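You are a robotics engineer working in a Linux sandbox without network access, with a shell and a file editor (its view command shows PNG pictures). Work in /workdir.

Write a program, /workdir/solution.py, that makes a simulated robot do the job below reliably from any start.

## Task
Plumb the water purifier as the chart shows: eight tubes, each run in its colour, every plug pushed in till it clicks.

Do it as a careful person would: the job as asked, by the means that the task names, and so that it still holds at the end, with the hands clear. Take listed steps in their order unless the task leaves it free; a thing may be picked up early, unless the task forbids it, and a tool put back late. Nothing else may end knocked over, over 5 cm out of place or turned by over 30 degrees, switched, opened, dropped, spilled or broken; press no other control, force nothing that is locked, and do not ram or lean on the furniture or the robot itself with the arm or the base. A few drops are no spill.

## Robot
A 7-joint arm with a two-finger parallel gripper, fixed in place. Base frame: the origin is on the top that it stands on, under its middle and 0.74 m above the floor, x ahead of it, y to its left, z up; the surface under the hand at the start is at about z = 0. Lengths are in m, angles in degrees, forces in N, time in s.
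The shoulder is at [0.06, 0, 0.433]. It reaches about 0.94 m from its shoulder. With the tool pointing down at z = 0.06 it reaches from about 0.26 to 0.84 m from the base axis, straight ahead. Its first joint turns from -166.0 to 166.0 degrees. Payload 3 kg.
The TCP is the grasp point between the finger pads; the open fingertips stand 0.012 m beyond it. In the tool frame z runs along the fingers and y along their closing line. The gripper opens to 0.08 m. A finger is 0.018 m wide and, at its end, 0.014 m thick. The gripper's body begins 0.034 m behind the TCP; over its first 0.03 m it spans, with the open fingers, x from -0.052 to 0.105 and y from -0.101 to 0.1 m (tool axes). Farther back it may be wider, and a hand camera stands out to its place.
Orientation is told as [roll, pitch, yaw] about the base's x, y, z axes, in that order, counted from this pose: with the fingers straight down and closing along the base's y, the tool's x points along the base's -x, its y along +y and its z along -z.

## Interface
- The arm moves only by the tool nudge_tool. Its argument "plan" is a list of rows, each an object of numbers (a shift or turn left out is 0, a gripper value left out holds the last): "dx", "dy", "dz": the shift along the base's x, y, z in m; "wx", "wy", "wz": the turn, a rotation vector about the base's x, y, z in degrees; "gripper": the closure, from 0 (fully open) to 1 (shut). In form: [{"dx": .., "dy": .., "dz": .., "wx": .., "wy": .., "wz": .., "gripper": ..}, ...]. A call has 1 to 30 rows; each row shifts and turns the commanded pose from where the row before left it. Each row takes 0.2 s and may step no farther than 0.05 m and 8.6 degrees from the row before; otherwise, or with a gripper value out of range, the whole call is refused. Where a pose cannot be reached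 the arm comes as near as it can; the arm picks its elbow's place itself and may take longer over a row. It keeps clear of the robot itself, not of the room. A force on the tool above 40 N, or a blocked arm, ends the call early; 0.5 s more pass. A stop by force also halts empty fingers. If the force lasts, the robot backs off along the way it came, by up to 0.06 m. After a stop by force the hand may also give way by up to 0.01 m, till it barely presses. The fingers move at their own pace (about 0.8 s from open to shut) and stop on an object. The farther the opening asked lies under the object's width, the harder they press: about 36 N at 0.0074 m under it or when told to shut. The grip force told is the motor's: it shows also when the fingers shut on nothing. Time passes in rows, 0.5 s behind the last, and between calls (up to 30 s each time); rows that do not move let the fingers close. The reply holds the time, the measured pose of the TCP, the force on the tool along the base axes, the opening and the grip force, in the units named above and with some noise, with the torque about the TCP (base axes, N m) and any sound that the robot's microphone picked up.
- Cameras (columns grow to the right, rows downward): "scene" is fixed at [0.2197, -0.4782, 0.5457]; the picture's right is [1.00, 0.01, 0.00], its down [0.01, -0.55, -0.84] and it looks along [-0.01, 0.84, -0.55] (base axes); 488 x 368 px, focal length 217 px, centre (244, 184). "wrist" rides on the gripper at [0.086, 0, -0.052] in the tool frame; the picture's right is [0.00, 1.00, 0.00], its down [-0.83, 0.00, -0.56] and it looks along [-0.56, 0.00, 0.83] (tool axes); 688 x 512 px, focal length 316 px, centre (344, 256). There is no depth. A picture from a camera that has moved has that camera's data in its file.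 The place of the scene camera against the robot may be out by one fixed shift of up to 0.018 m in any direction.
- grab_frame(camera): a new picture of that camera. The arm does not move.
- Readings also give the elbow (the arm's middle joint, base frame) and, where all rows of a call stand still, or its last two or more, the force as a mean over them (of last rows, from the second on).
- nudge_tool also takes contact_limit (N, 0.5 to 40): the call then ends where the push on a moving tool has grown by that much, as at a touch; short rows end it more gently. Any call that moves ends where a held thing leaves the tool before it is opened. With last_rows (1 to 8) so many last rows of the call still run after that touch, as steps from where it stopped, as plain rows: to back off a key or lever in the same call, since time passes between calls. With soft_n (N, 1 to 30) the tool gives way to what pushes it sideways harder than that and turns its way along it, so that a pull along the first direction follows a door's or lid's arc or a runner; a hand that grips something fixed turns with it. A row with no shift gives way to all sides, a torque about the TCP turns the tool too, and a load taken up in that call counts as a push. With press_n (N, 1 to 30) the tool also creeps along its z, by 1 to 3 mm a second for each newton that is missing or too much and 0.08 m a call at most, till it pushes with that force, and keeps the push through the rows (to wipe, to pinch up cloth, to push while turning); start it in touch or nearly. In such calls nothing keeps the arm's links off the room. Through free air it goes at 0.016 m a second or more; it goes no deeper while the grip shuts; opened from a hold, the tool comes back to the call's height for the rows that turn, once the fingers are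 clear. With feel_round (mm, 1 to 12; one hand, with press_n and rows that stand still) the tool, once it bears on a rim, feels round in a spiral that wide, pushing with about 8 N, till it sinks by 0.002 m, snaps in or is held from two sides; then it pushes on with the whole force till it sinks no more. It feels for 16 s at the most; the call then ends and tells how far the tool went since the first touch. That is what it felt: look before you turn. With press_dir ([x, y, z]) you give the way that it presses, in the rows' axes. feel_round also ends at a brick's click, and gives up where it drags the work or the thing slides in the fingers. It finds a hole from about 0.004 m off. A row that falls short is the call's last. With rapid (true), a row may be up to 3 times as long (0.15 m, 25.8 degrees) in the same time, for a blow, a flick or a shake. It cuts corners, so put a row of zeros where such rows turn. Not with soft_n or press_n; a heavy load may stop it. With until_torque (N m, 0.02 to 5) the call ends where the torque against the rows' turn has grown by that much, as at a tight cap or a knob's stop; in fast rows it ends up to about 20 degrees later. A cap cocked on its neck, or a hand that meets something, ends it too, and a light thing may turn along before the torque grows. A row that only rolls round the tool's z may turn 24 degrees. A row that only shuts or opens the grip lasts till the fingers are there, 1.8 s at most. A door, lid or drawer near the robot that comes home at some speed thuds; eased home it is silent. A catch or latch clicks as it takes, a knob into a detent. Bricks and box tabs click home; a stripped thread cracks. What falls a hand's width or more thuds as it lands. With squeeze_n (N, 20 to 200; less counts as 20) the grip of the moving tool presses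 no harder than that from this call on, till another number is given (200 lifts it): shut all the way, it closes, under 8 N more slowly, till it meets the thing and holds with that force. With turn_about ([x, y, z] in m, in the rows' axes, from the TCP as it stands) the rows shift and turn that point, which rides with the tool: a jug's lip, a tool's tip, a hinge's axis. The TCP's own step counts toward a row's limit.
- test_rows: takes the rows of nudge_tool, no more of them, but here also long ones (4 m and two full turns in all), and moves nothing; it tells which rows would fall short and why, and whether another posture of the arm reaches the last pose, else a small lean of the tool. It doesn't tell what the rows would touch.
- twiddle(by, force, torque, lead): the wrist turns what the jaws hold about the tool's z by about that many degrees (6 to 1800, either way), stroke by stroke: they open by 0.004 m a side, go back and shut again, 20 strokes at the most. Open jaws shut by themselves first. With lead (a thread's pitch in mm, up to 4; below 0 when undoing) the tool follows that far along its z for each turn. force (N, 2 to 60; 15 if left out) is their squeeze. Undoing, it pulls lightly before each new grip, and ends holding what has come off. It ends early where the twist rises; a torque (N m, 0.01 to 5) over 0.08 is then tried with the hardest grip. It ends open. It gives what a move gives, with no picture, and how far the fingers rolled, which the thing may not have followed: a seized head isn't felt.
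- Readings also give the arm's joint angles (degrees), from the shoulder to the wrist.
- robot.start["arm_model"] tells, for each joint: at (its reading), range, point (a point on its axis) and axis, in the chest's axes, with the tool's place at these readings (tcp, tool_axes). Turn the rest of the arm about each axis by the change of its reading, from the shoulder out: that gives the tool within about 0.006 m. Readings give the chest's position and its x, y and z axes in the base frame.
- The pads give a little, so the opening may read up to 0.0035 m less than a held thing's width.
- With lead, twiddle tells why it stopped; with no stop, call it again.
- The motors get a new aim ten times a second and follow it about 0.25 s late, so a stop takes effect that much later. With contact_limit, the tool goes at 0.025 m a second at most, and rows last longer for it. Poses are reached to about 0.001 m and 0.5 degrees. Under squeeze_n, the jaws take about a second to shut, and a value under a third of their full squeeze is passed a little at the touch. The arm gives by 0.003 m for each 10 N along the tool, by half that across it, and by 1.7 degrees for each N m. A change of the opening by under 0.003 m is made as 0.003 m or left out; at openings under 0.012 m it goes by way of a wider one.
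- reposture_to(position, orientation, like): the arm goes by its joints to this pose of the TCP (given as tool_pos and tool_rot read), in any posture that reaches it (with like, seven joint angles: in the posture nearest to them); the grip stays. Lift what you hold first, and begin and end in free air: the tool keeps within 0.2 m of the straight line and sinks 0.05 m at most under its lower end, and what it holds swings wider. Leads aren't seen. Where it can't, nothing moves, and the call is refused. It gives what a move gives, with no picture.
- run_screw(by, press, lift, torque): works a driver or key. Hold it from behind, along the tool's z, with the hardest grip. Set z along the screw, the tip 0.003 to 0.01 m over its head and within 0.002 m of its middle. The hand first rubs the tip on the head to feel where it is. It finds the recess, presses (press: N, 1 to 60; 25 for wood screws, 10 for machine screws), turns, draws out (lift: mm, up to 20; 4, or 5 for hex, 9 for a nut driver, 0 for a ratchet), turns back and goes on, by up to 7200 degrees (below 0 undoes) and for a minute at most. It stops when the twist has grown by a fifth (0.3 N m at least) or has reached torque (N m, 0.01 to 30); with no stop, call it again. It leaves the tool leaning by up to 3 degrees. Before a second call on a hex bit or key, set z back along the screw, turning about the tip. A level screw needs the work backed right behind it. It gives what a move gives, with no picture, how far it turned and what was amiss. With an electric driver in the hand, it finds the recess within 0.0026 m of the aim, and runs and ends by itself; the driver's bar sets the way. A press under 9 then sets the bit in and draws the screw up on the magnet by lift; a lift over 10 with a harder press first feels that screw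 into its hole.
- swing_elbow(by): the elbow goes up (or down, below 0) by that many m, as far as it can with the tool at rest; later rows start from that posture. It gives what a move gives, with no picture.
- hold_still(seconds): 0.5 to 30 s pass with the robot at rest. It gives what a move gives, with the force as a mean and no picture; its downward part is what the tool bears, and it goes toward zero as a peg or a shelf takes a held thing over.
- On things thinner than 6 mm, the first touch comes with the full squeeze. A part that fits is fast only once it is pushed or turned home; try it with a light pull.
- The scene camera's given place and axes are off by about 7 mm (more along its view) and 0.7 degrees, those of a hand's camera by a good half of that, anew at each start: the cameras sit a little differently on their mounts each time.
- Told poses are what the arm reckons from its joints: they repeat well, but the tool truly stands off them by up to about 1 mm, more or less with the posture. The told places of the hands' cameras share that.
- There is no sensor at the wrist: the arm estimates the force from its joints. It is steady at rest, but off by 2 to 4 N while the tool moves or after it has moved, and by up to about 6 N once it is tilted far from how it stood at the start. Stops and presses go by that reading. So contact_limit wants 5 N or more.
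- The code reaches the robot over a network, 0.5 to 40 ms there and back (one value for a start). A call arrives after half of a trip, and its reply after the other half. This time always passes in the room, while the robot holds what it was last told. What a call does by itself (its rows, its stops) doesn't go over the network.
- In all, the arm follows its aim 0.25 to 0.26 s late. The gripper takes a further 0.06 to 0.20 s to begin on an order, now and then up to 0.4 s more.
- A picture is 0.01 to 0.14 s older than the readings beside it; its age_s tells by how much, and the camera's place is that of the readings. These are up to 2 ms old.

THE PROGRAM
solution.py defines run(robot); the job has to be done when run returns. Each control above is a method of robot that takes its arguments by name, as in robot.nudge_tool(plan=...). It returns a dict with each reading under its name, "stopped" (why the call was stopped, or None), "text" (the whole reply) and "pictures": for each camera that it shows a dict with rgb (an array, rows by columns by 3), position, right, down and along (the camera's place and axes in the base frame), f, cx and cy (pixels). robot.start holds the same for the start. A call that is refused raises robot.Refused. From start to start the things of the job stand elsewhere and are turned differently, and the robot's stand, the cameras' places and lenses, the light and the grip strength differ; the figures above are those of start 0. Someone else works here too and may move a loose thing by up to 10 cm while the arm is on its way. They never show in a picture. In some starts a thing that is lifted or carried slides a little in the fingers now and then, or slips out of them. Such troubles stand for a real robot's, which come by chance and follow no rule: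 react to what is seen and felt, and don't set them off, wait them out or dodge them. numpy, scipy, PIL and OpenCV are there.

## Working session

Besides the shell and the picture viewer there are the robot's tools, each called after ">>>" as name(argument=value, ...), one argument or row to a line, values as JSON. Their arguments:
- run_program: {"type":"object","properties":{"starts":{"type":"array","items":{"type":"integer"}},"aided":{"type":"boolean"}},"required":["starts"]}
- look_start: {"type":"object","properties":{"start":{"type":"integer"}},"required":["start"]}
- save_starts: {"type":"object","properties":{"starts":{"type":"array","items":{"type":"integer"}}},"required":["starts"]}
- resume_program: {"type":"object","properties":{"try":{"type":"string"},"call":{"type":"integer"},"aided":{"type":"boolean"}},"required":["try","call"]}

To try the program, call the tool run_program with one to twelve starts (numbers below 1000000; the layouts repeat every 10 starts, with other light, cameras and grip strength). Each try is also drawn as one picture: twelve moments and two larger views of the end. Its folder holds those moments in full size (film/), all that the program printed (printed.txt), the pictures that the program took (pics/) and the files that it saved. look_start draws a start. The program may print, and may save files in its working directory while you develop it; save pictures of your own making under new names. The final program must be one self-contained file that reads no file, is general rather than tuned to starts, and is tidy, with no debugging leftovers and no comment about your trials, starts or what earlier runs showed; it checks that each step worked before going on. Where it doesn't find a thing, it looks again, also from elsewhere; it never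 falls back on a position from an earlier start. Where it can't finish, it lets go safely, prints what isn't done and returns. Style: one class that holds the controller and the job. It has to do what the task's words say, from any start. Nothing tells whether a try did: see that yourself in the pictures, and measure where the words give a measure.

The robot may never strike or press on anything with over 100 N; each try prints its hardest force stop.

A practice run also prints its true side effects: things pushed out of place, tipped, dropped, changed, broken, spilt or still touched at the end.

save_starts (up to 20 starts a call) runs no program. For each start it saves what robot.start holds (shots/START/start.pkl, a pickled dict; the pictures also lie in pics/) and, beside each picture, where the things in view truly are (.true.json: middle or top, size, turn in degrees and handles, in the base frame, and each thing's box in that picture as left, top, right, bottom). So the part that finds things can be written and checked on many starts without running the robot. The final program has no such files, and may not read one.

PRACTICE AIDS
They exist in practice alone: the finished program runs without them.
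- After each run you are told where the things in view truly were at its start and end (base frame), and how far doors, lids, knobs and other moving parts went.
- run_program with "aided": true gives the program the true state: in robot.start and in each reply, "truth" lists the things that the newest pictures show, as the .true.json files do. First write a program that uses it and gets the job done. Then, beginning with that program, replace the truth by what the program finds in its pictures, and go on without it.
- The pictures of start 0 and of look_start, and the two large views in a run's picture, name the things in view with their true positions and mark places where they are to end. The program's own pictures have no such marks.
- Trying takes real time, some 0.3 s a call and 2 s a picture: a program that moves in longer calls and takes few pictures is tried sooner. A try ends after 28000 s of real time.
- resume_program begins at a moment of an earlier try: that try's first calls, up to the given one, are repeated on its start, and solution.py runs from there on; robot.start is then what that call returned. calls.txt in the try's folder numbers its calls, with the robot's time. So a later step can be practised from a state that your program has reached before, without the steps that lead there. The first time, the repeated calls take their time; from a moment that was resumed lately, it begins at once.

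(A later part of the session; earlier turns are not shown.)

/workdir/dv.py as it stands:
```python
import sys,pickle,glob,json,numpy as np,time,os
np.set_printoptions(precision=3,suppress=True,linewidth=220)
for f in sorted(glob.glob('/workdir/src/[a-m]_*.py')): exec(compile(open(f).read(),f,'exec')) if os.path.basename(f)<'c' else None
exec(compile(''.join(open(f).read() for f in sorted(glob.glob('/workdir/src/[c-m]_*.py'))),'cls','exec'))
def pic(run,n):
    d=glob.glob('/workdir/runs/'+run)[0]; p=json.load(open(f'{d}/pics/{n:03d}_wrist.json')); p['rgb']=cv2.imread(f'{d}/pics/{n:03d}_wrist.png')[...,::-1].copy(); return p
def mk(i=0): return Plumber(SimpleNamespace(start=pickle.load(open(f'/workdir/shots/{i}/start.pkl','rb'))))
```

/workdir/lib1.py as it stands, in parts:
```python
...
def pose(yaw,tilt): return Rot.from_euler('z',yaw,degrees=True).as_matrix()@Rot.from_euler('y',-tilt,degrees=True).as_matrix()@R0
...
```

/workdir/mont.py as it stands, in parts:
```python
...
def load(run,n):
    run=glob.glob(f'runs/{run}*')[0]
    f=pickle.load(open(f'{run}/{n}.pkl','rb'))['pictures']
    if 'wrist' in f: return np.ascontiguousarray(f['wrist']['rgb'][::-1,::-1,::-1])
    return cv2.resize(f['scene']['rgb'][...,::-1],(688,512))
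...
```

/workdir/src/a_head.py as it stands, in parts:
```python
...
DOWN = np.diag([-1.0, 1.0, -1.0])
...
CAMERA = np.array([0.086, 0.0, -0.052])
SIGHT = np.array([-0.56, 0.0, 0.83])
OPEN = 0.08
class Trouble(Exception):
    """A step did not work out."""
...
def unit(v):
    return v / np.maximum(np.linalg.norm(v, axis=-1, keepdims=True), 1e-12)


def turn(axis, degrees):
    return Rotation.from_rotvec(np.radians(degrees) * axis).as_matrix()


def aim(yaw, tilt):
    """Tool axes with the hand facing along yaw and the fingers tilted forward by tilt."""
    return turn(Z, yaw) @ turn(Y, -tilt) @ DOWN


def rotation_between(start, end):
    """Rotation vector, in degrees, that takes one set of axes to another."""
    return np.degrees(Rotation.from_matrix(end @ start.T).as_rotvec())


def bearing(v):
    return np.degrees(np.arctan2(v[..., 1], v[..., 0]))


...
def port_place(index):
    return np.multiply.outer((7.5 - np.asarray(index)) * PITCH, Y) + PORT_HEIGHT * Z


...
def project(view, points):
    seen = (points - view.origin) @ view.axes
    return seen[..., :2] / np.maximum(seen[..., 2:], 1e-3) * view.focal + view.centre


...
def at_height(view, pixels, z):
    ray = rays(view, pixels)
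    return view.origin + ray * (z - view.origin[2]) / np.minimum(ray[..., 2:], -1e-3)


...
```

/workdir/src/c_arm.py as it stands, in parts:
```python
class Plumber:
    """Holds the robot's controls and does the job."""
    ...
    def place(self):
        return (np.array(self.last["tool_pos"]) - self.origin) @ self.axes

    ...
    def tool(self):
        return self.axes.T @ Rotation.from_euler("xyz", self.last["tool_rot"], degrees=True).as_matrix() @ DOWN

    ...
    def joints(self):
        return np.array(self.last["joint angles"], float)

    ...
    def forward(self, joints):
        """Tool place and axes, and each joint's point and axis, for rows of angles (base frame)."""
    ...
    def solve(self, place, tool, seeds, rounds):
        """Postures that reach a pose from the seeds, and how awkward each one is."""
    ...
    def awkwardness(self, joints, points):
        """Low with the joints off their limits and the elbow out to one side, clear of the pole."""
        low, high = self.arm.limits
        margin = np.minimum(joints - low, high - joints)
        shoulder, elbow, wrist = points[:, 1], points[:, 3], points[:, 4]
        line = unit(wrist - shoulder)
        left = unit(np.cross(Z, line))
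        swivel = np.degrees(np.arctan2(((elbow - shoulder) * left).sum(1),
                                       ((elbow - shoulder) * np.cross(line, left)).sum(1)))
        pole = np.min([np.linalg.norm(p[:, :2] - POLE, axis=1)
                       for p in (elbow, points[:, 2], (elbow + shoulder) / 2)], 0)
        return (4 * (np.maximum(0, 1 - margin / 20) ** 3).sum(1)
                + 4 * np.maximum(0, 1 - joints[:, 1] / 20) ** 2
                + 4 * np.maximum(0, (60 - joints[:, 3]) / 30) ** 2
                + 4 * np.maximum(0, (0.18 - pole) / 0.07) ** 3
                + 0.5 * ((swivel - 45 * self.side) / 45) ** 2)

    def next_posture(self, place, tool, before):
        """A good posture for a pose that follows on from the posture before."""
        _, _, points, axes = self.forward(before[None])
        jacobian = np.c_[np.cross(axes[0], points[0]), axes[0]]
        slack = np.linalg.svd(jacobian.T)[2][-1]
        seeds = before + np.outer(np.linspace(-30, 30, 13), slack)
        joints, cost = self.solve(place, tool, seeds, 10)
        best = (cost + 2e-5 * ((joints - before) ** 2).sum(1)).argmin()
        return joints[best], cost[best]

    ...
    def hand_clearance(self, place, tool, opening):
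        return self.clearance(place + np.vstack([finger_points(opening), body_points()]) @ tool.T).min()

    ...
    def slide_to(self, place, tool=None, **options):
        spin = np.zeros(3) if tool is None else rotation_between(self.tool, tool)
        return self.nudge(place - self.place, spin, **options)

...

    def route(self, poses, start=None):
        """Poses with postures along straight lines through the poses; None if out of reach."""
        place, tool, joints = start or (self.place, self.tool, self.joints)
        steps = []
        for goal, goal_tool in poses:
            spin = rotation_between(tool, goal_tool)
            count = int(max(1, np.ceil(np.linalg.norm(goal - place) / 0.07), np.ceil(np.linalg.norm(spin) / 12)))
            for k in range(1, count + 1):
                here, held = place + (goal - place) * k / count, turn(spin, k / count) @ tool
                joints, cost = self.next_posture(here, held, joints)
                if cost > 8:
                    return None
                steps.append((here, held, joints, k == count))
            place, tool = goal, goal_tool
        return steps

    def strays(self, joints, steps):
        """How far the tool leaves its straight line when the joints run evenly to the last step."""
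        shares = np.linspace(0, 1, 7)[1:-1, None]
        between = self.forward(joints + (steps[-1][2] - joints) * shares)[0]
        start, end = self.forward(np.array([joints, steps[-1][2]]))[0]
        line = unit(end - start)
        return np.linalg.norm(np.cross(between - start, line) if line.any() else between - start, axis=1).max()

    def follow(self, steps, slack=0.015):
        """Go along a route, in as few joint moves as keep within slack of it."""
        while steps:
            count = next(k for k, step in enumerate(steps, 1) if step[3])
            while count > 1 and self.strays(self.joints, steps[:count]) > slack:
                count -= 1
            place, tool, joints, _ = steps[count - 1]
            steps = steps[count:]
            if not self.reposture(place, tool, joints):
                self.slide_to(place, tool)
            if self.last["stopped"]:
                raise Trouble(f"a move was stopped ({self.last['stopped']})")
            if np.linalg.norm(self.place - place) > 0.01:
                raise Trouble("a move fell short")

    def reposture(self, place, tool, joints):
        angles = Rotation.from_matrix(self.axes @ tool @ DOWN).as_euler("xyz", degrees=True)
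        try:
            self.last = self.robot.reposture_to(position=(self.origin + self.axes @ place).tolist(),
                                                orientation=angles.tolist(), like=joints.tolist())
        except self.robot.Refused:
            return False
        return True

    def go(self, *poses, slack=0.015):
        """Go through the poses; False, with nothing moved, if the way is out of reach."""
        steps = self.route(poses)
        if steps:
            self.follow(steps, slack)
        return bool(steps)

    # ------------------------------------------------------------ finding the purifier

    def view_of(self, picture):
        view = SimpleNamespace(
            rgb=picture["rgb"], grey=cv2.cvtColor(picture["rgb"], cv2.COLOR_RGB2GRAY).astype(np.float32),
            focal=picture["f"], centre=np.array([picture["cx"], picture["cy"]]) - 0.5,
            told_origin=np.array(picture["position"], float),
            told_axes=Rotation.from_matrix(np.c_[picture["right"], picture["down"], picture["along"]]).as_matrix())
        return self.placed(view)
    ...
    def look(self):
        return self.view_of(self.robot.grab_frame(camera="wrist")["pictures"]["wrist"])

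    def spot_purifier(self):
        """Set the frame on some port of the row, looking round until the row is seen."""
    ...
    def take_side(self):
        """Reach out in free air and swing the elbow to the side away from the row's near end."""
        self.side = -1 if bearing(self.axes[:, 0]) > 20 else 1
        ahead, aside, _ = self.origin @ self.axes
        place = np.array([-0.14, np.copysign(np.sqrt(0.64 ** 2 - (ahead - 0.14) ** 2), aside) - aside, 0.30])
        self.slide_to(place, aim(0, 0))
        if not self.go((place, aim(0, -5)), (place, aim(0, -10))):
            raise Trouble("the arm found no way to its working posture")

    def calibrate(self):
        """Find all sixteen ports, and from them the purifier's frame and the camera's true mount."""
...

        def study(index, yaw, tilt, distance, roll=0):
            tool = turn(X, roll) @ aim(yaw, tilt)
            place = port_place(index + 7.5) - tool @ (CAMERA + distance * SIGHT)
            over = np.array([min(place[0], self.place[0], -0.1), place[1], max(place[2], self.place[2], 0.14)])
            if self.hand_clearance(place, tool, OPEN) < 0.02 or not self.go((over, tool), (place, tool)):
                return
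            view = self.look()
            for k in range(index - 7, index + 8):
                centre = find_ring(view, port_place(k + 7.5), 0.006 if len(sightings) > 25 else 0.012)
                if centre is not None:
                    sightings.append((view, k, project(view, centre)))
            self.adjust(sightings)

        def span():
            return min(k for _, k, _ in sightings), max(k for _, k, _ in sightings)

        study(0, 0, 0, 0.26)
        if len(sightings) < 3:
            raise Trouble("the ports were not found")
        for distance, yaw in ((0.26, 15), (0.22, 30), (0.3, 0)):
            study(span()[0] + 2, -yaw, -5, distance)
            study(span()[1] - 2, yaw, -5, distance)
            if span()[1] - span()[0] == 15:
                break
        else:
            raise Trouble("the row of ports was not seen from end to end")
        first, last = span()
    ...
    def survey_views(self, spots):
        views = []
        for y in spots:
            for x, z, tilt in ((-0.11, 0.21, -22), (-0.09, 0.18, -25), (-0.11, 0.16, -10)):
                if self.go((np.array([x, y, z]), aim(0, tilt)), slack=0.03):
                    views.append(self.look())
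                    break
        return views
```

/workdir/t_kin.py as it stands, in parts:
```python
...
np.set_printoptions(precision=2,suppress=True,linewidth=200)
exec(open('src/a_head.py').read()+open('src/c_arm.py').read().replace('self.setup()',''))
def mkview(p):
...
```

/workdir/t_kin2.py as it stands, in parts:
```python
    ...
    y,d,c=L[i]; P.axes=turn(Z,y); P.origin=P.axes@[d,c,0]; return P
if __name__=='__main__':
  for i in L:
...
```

```bash
cd /workdir/src && python3 - <<'E'
s=open('c_arm.py').read()
a=s.index('    def route('); b=s.index('    def strays')
s=s[:a]+'''    def route(self, poses, start=None):
        """Steps along straight lines through the poses, or None if they are out of reach.

        Before the last pose the hand tilts back wherever the arm would be cramped.
        """
        place, tool, joints = start or (self.place, self.tool, self.joints)
        steps = []
        for number, (goal, goal_tool) in enumerate(poses, 1):
            spin = rotation_between(tool, goal_tool)
            count = int(max(1, np.ceil(np.linalg.norm(goal - place) / 0.07), np.ceil(np.linalg.norm(spin) / 12)))
            for k in range(1, count + 1):
                here, held = place + (goal - place) * k / count, turn(spin, k / count) @ tool
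                choices = []
                for back in (0,) if (number, k) == (len(poses), count) else (0, 8, 16, 24, 32):
                    eased = held @ turn(Y, back)
                    if back and self.hand_clearance(here, eased, OPEN) < 0.01:
                        break
                    posture, cost = self.next_posture(here, eased, joints)
                    choices.append((cost + 0.02 * back, eased, posture))
                    if cost < 1.5:
                        break
                cost, held, joints = min(choices, key=lambda choice: choice[0])
                if cost > 6:
                    return None
                steps.append((here, held, joints, k == count))
            place, tool = goal, goal_tool
        return steps

'''+s[b:]
a=s.index('    def go(self'); b=s.index('    # ------------------------------------------------------------ finding')
s=s[:a]+'''    def way_to(self, place, tool, height=0.12, start=None):
        """A route that rises to a height, keeps off the purifier and comes down on a pose."""
        def above(point, held):
            point = np.array([point[0], point[1], max(point[2], height)])
            while self.hand_clearance(point, held, OPEN) < 0.025 and point[0] > -0.16:
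                point[0] -= 0.01
            return point

        here, held = (start or (self.place, self.tool))[:2]
        poses = [(above(here, held), held), (above(place, tool), tool)]
        poses = [pose for pose, end in zip(poses, (here, place)) if np.linalg.norm(pose[0] - end) > 0.005]
        steps = self.route(poses + [(place, tool)], start)
        if steps and min(self.hand_clearance(step[0], step[1], OPEN / 2) for step in steps) > 0.003:
            return steps
        return None

    def travel(self, place, tool, height=0.12):
        """Go to a pose; False, with nothing moved, if there is no way there."""
        steps = self.way_to(place, tool, height)
        if steps:
            self.follow(steps)
        return bool(steps)

'''+s[b:]
s=s.replace("def follow(self, steps, slack=0.015):","def follow(self, steps):").replace("keep within slack of it","keep close to it").replace("steps[:count]) > slack","steps[:count]) > 0.015")
s=s.replace('''        if not self.go((place, aim(0, -5)), (place, aim(0, -10))):
            raise Trouble("the arm found no way to its working posture")
''','''        steps = self.route([(place, aim(0, -5)), (place, aim(0, -10))])
        if not steps:
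            raise Trouble("the arm found no way to its working posture")
        self.follow(steps)
''')
a=s.index('        def study('); b=s.index('            view = self.look()\n            for k in range(index')
s=s[:a]+'''        def study(index, yaw, tilt, distance, roll=0):
            for back in (0, 8, 16):
                tool = turn(X, roll) @ aim(yaw, tilt - back)
                place = port_place(index + 7.5) - tool @ (CAMERA + distance * SIGHT)
                if self.hand_clearance(place, tool, OPEN) > 0.02 and self.travel(place, tool):
                    break
            else:
                return
'''+s[b:]
s=s.replace('''        study(0, 0, 0, 0.26)
        if len(sightings) < 3:
            raise''','''        for index in (0, 2, -2):
            study(index, 0, 0, 0.26)
            if len(sightings) > 2:
                break
        else:
            raise''')
s=s.replace('''            for x, z, tilt in ((-0.11, 0.21, -22), (-0.09, 0.18, -25), (-0.11, 0.16, -10)):
                if self.go((np.array([x, y, z]), aim(0, tilt)), slack=0.03):''','''            for x, share, z, tilt in ((-0.11, 1, 0.21, -22), (-0.11, 0.85, 0.21, -22), (-0.09, 1, 0.18, -22),
                                      (-0.09, 0.7, 0.18, -22)):
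                if self.travel(np.array([x, y * share, z]), aim(0, tilt)):''')
open('c_arm.py','w').write(s)
E
cd .. && cat > fake.py <<'E'
from dv import *
import dv
LAY={0:(-45,.40,.41),1:(0,.40,.31),2:(-45,.35,.46),3:(-45,.40,.31),4:(-45,.4,.41),5:(45,.40,-.39),6:(-45,.40,.31),7:(-45,.4,.41),8:(-45,.35,.46),9:(0,.40,.11)}
class Fake:
    class Refused(Exception): pass
    def __init__(s,i,lay=None):
        s.start=pickle.load(open(f'/workdir/shots/{i}/start.pkl','rb')); s.K=Plumber(s); s.q=s.K.joints; s.p=s.K.place; s.R=s.K.tool; s.n=0
        y,d,c=lay or LAY[i]; s.A=turn(Z,y); s.o=s.A@[d,c,0]; s.T=Plumber(s); s.T.axes,s.T.origin=s.A,s.o; s.minclear=1; s.log=[]
    def rep(s):
        t,R,_,_=s.K.forward(s.q[None]); s.n+=1; s.tp,s.tR=t[0],R[0]
        return {'stopped':None,'text':'','tool_pos':t[0],'tool_rot':Rotation.from_matrix(R[0]@DOWN).as_euler('xyz',degrees=True),'joint angles':s.q,'force':[0,0,0],'t':s.n}
    def mv(s,q):
        t,R,_,_=s.K.forward(s.q+(q-s.q)*np.linspace(0,1,6)[:,None])
        c=min(s.T.hand_clearance((a-s.o)@s.A,s.A.T@r,.04) for a,r in zip(t,R)); s.minclear=min(s.minclear,c); s.q=q
    def nudge_tool(s,plan,**k):
        for r in plan:
            s.p=s.p+[r.get(a,0) for a in('dx','dy','dz')]; s.R=turn(np.array([r.get(a,0) for a in('wx','wy','wz')]),1)@s.R
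            s.mv(s.K.solve(s.p,s.R,[s.q],10)[0][0])
        return s.rep()
    def reposture_to(s,position,orientation,like):
        s.p=np.array(position); s.R=Rotation.from_euler('xyz',orientation,degrees=True).as_matrix()@DOWN; s.mv(np.array(like)); s.log.append(like); return s.rep()
    def grab_frame(s,camera):
        R=s.tR; return {'pictures':{'wrist':dict(rgb=np.zeros((8,8,3),np.uint8),f=316.,cx=344,cy=256,position=s.tp+R@CAMERA,right=R@Y,down=R@unit(np.array([-.83,0,-.56])),along=R@unit(SIGHT))}}
def setup(i,lay=None,k0=6):
    F=Fake(i,lay); P=Plumber(F)
    dv.find_row=lambda v:(3,F.o+F.A@port_place(k0),bearing(F.A[:,0]))
    def fr(view,e,reach):
        T=(port_place(np.arange(16))@F.A.T+F.o-P.origin)@P.axes; j=np.linalg.norm(T-e,axis=1).argmin(); uv=project(view,T[j])
        return T[j] if np.linalg.norm(T[j]-e)<reach and 20<uv[0]<668 and 20<uv[1]<340 else None
    dv.find_ring=fr
    return F,P
if __name__=='__main__':
  for i,lay in [(i,None) for i in (0,1,2,3,5,6,9)]+[(5,(45,.4,-.31)),(5,(0,.4,-.31)),(5,(45,.35,-.46)),(9,(0,.35,.21))]:
    for k0 in (4,11):
        F,P=setup(i,lay,k0); t=time.time(); L=[]; lk=P.look; P.look=lambda:(L.append(1),lk())[1]
        try:
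            P.spot_purifier(); P.take_side(); P.calibrate(); n=len(L); V=P.survey_views(np.linspace(.36,-.36,5))
            print(i,lay,k0,'cal views',n,'surv',len(V),'calls',F.n,'clear %.3f'%F.minclear,'err',np.linalg.norm(P.origin-F.o).round(4),'%.1fs'%(time.time()-t))
        except Trouble as e: print(i,lay,k0,e)
E
python3 fake.py
```

```text
0 None 4 cal views 7 surv 5 calls 23 clear 0.033 err 0.0 0.4s
0 None 11 cal views 7 surv 5 calls 25 clear 0.029 err 0.0 0.5s
1 None 4 cal views 7 surv 5 calls 27 clear 0.032 err 0.0 0.5s
1 None 11 cal views 7 surv 5 calls 32 clear 0.031 err 0.0 0.6s
2 None 4 cal views 7 surv 5 calls 21 clear 0.033 err 0.0 0.4s
2 None 11 cal views 7 surv 5 calls 24 clear 0.030 err 0.0 0.5s
3 None 4 cal views 7 surv 5 calls 22 clear 0.033 err 0.0 0.4s
3 None 11 cal views 7 surv 5 calls 25 clear 0.027 err 0.0 0.5s
5 None 4 cal views 7 surv 5 calls 22 clear 0.028 err 0.0 0.4s
5 None 11 cal views 7 surv 5 calls 21 clear 0.033 err 0.0 0.4s
6 None 4 cal views 7 surv 5 calls 23 clear 0.033 err 0.0 0.4s
6 None 11 cal views 7 surv 5 calls 25 clear 0.027 err 0.0 0.5s
9 None 4 cal views 7 surv 0 calls 18 clear 0.032 err 0.0 1.7s
9 None 11 the arm found no way to its working posture
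5 (45, 0.4, -0.31) 4 cal views 7 surv 5 calls 23 clear 0.027 err 0.0 0.4s
5 (45, 0.4, -0.31) 11 cal views 7 surv 5 calls 22 clear 0.032 err 0.0 0.4s
5 (0, 0.4, -0.31) 4 cal views 7 surv 5 calls 25 clear 0.028 err 0.0 0.5s
5 (0, 0.4, -0.31) 11 cal views 7 surv 5 calls 24 clear 0.032 err 0.0 0.4s
5 (45, 0.35, -0.46) 4 cal views 7 surv 5 calls 23 clear 0.029 err 0.0 0.4s
5 (45, 0.35, -0.46) 11 cal views 7 surv 5 calls 22 clear 0.034 err 0.0 0.4s
9 (0, 0.35, 0.21) 4 cal views 6 surv 4 calls 25 clear 0.032 err 0.0 0.9s
9 (0, 0.35, 0.21) 11 cal views 7 surv 5 calls 32 clear 0.006 err 0.0 1.5s
```

```bash
cd /workdir && python3 - <<'E'
s=open('src/c_arm.py').read()
s=s.replace("np.copysign(np.sqrt(0.64 ** 2 - (ahead - 0.14) ** 2), aside) - aside","lateral - aside")
s=s.replace("        place = np.array([-0.14, lateral","        lateral = np.copysign(np.sqrt(0.64 ** 2 - (ahead - 0.14) ** 2), self.place[1] + aside)\n        place = np.array([-0.14, lateral")
open('src/c_arm.py','w').write(s)
E
cat > t1.py <<'E'
from fake import *
F,P=setup(9,None,4)
P.spot_purifier(); P.take_side(); P.calibrate()
for q in F.log: print(np.round(q),end=' ')
print(P.place)
st=P.route([(np.array([-.11,.36,.21]),aim(0,-22))])
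print(st and [(s[0],s[2].round()) for s in st])
st=P.route([(np.array([-.11,-.36,.21]),aim(0,-22))])
print(st and [(s[0],s[2].round()) for s in st])
E
python3 t1.py
```

```text
[ 75.  21.  -6. 109.   9.  51.  65.] [ 91.  24. -24. 107.  23.  57.  55.] [127.  20. -68. 140.  35.  40.  32.] [128.  18. -75. 154.  43.  27.  15.] [111.  27. -57. 136.  45.  40.  34.] [125.  19. -78. 153.  43.  34.   9.] [ 136.   19. -103.  165.   41.   32.  -22.] [134.  19. -82. 148.  38.  39.  16.] [126.  21. -71. 140.  37.  42.  26.] [ 147.   19. -103.  154.   36.   42.   12.] [ 150.   22. -124.  163.   32.   45.   -3.] [ 140.   19. -137.  164.   18.   46.  -15.] [ 132.   20. -102.  165.   55.   34.  -21.] [121.  21. -70. 162.  99.  17. -41.] [110.  27. -50. 152. 131.  12. -61.] [114.  38. -47. 142. 154.  12. -71.] [ 89.  47. -21. 111. 155. -33. -88.] [-0.072  0.24   0.129]
None
None
```

```bash
cd /workdir && python3 - <<'E'
s=open('src/c_arm.py').read()
s=s.replace("return (4 * (np.maximum(0, 1 - margin / 20) ** 3).sum(1)","return ((3 * np.maximum(0, 1 - margin / 20) ** 3 + 8 * np.maximum(0, 1 - margin / 6) ** 2).sum(1)")
s=s.replace("+ 4 * np.maximum(0, 1 - joints[:, 1] / 20) ** 2","+ 2 * np.maximum(0, 1 - joints[:, 1] / 20) ** 2")
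s=s.replace("+ 0.5 * ((swivel - 45 * self.side) / 45) ** 2)","+ 0.8 * ((swivel - 50 * self.side) / 45) ** 2)")
s=s.replace("np.linspace(-30, 30, 13), slack)","np.linspace(-50, 50, 21), slack)").replace("(cost + 2e-5 *","(cost + 1e-5 *")
open('src/c_arm.py','w').write(s)
E
python3 t1.py | head -c 1500; python3 fake.py
```

```text
[ 88.  22. -19. 109.  15.  52.  60.] [109.  30. -45. 106.  35.  61.  47.] [127.  19. -67. 140.  34.  40.  33.] [129.  20. -75. 154.  45.  28.  13.] [111.  26. -57. 136.  44.  40.  35.] [125.  19. -78. 153.  42.  34.   9.] [ 136.   19. -103.  165.   41.   32.  -21.] [133.  19. -82. 148.  38.  39.  16.] [126.  21. -71. 140.  37.  42.  26.] [ 148.   19. -104.  154.   36.   42.   13.] [ 152.   21. -126.  163.   31.   45.   -2.] [ 136.   21. -133.  164.   21.   46.  -17.] [ 131.   21. -101.  165.   56.   35.  -21.] [121.  20. -70. 162.  99.  16. -41.] [112.  28. -51. 152. 130.  13. -59.] [114.  38. -47. 142. 154.  12. -72.] [108.  34. -47. 139.  21.  28.  44.] [107.  34. -47. 138.  21.  28.  43.] [-0.044  0.244  0.145]
[(array([-0.066,  0.283,  0.167]), array([108.,  33., -48., 133.,  33.,  39.,  33.])), (array([-0.088,  0.321,  0.188]), array([108.,  32., -49., 127.,  42.,  51.,  28.])), (array([-0.11,  0.36,  0.21]), array([107.,  33., -50., 121.,  51.,  63.,  24.]))]
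[(array([-0.051,  0.177,  0.152]), array([110.,  29., -53., 148.,  28.,  24.,  32.])), (array([-0.058,  0.11 ,  0.159]), array([113.,  24., -60., 157.,  34.,  22.,  20.])), (array([-0.066,  0.043,  0.167]), array([120.,  24., -72., 164.,  46.,  24.,   3.])), (array([-0.073, -0.024,  0.174]), array([117.,  26., -83., 165.,  43.,  37., -10.])), (array([-0.08 , -0.092,  0.181]), array([112.,  51., -84., 164.,  64.,  59., -36.])), (array([-0.088, -0.159,  0.188]), array([106.,  65., -85., 167.,  76.,  66., -55.])), (ar0 None 4 cal views 7 surv 5 calls 21 clear 0.033 err 0.0 0.4s
0 None 11 cal views 7 surv 5 calls 25 clear 0.029 err 0.0 0.5s
1 None 4 cal views 7 surv 5 calls 29 clear 0.032 err 0.0 0.5s
1 None 11 cal views 7 surv 5 calls 34 clear 0.031 err 0.0 0.6s
2 None 4 cal views 7 surv 5 calls 19 clear 0.033 err 0.0 0.4s
2 None 11 cal views 7 surv 5 calls 24 clear 0.030 err 0.0 0.5s
3 None 4 cal views 7 surv 5 calls 22 clear 0.032 err 0.0 0.4s
3 None 11 cal views 7 surv 5 calls 24 clear 0.028 err 0.0 0.5s
5 None 4 cal views 7 surv 5 calls 22 clear 0.028 err 0.0 0.4s
5 None 11 cal views 7 surv 5 calls 21 clear 0.033 err 0.0 0.4s
6 None 4 cal views 7 surv 5 calls 22 clear 0.032 err 0.0 0.4s
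6 None 11 cal views 7 surv 5 calls 24 clear 0.028 err 0.0 0.6s
9 None 4 cal views 7 surv 5 calls 28 clear 0.024 err 0.0 0.6s
9 None 11 cal views 8 surv 5 calls 32 clear 0.012 err 0.0 0.8s
5 (45, 0.4, -0.31) 4 cal views 7 surv 5 calls 23 clear 0.027 err 0.0 0.4s
5 (45, 0.4, -0.31) 11 cal views 7 surv 5 calls 21 clear 0.032 err 0.0 0.4s
5 (0, 0.4, -0.31) 4 cal views 7 surv 5 calls 27 clear 0.027 err 0.0 0.5s
5 (0, 0.4, -0.31) 11 cal views 7 surv 5 calls 24 clear 0.028 err 0.0 0.4s
5 (45, 0.35, -0.46) 4 cal views 7 surv 5 calls 22 clear 0.029 err 0.0 0.4s
5 (45, 0.35, -0.46) 11 cal views 7 surv 5 calls 21 clear 0.032 err 0.0 0.4s
9 (0, 0.35, 0.21) 4 cal views 6 surv 5 calls 26 clear 0.033 err 0.0 0.7s
9 (0, 0.35, 0.21) 11 cal views 8 surv 5 calls 33 clear -0.002 err 0.0 1.5s
```

```bash
cd /workdir && python3 - <<'E'
s=open('src/c_arm.py').read()
a=s.index('    def strays('); b=s.index('    def reposture(')
s=s[:a]+'''    def strays(self, joints):
        """How far the hand leaves its straight way when the joints run evenly to a posture."""
        places, tools, _, _ = self.forward(np.linspace(self.joints, joints, 5))
        marks = places[:, None] + np.array([[0, 0, 0], [0, 0.1, -0.03], [0, -0.1, -0.03]]) @ tools.transpose(0, 2, 1)
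        return np.linalg.norm(marks - np.linspace(marks[0], marks[-1], 5), axis=-1).max()

    def follow(self, steps):
        """Go along a route in as few joint moves as keep close to it."""
        while steps:
            count = next(k for k, step in enumerate(steps, 1) if step[3])
            while count > 1 and self.strays(steps[count - 1][2]) > 0.018:
                count -= 1
            self.swing_to(*steps[count - 1][:3])
            steps = steps[count:]

    def swing_to(self, place, tool, joints, splits=3):
        if splits and self.strays(joints) > 0.018:
            half = (self.place + place) / 2, turn(rotation_between(self.tool, tool), 0.5) @ self.tool
            postures, cost = self.solve(*half, [(self.joints + joints) / 2], 20)
            if np.isfinite(cost[0]):
                self.swing_to(*half, postures[0], splits - 1)
                return self.swing_to(place, tool, joints, splits - 1)
        if not self.reposture(place, tool, joints):
            self.slide_to(place, tool)
        if self.last["stopped"]:
            raise Trouble(f"a move was stopped ({self.last['stopped']})")
        if np.linalg.norm(self.place - place) > 0.015:
            raise Trouble("a move fell short")

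'''+s[b:]
open('src/c_arm.py','w').write(s)
E
python3 fake.py | awk '{print $(NF-6),$(NF-5),$(NF-3)}' | tr '\n' ';'; cat > t1.py <<'E'
from dv import *
for f in sorted(glob.glob('runs/01[56]*/survey.pkl')):
    V,o,A,m=pickle.load(open(f,'rb'))
    out=[]
    for v in V[1:4]:
        uv=np.stack(np.meshgrid(np.arange(688.),np.arange(512.)),-1); G=at_height(v,uv,0)
        z=(G[...,0]<-.02)&(G[...,0]>-.3)&(abs(G[...,1])<.45)
        px=v.rgb[z].astype(float); t=np.median(px,0)
        w=px[px.min(1)>np.percentile(px.min(1),99.3)].mean(0)
        out.append(f'{t.round()} {w.round()}')
    print(f[5:16],*out,sep=' | ')
E
python3 t1.py
```

```text
calls 22 0.033;calls 25 0.029;calls 29 0.032;calls 32 0.031;calls 21 0.033;calls 25 0.030;calls 21 0.032;calls 25 0.028;calls 22 0.028;calls 21 0.033;calls 22 0.029;calls 25 0.028;calls 30 0.024;calls 34 0.012;calls 24 0.027;calls 20 0.029;calls 26 0.027;calls 23 0.028;calls 23 0.029;calls 22 0.033;calls 27 0.033;calls 34 -0.002;015_start12 | [110. 129. 104.] [241. 233. 228.] | [101. 120.  98.] [241. 232. 225.] | [ 86. 102.  84.] [231. 222. 211.]
015_start16 | [126. 146. 117.] [254. 248. 238.] | [111. 130. 104.] [250. 247. 241.] | [109. 127. 101.] [254. 252. 244.]
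016_start20 | [108. 131. 107.] [230. 228. 219.] | [110. 135. 111.] [246. 249. 246.] | [ 95. 117.  98.] [237. 238. 234.]
016_start24 | [ 92. 108.  86.] [219. 207. 192.] | [ 98. 116.  94.] [227. 215. 200.] | [82. 97. 80.] [238. 227. 214.]
016_start25 | [111. 134. 108.] [249. 248. 235.] | [114. 135. 108.] [247. 246. 233.] | [ 94. 108.  85.] [254. 254. 244.]
016_start28 | [116. 137. 110.] [247. 243. 239.] | [104. 123. 100.] [242. 238. 229.] | [ 92. 108.  89.] [241. 235. 225.]
```

```bash
cd /workdir && cat > t1.py <<'E'
from dv import *
ims=[]
for f,k in (('015_start12',1),('016_start24',2),('016_start25',1),('015_start16',3)):
    V,o,A,m=pickle.load(open(f'runs/{f}/survey.pkl','rb')); v=V[k]
    uv=np.stack(np.meshgrid(np.arange(688.),np.arange(512.)),-1); G=at_height(v,uv,0)
    z=(G[...,0]<-.02)&(G[...,0]>-.3)&(abs(G[...,1])<.45)
    t=np.median(v.rgb[z],0); c=v.rgb/t*[.82,1,.84]; c=cv2.GaussianBlur(c,(0,0),.6)
    s=c.mean(-1); a=(c[...,0]-c[...,1])/(s+.1); b=(c[...,2]-c[...,1])/(s+.1)
    im=np.full((400,800,3),40,np.uint8)
    col=v.rgb[z][:,::-1]
    im[np.clip((200-b[z]*140),0,399).astype(int),np.clip(150+a[z]*140,0,399).astype(int)]=col
    gr=(c[...,1]-(c[...,0]+c[...,2])/2)/(s+.1)
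    im[np.clip((399-s[z]*150),0,399).astype(int),np.clip(600+gr[z]*500,400,799).astype(int)]=col
    im[200,:400]=128; im[:,150]=128; im[:,600]=128; im[249,400:]=128
    ims.append(im)
cv2.imwrite('v/a.png',np.vstack([np.hstack(ims[:2]),np.hstack(ims[2:])]))
E
python3 t1.py; cp v/a.png v/b.png; python3 - <<'E'
import pickle,cv2,numpy as np
ims=[]
for f,k in (('015_start12',0),('015_start12',1),('016_start24',2),('016_start25',1),('016_start20',0),('016_start28',0)):
    V,o,A,m=pickle.load(open(f'/workdir/runs/{f}/survey.pkl','rb')); ims.append(V[k].rgb[::-1,::-1,::-1])
cv2.imwrite('/workdir/v/a.png',np.vstack([np.hstack(ims[:3]),np.hstack(ims[3:])]))
E
```

```text
(no output)
```

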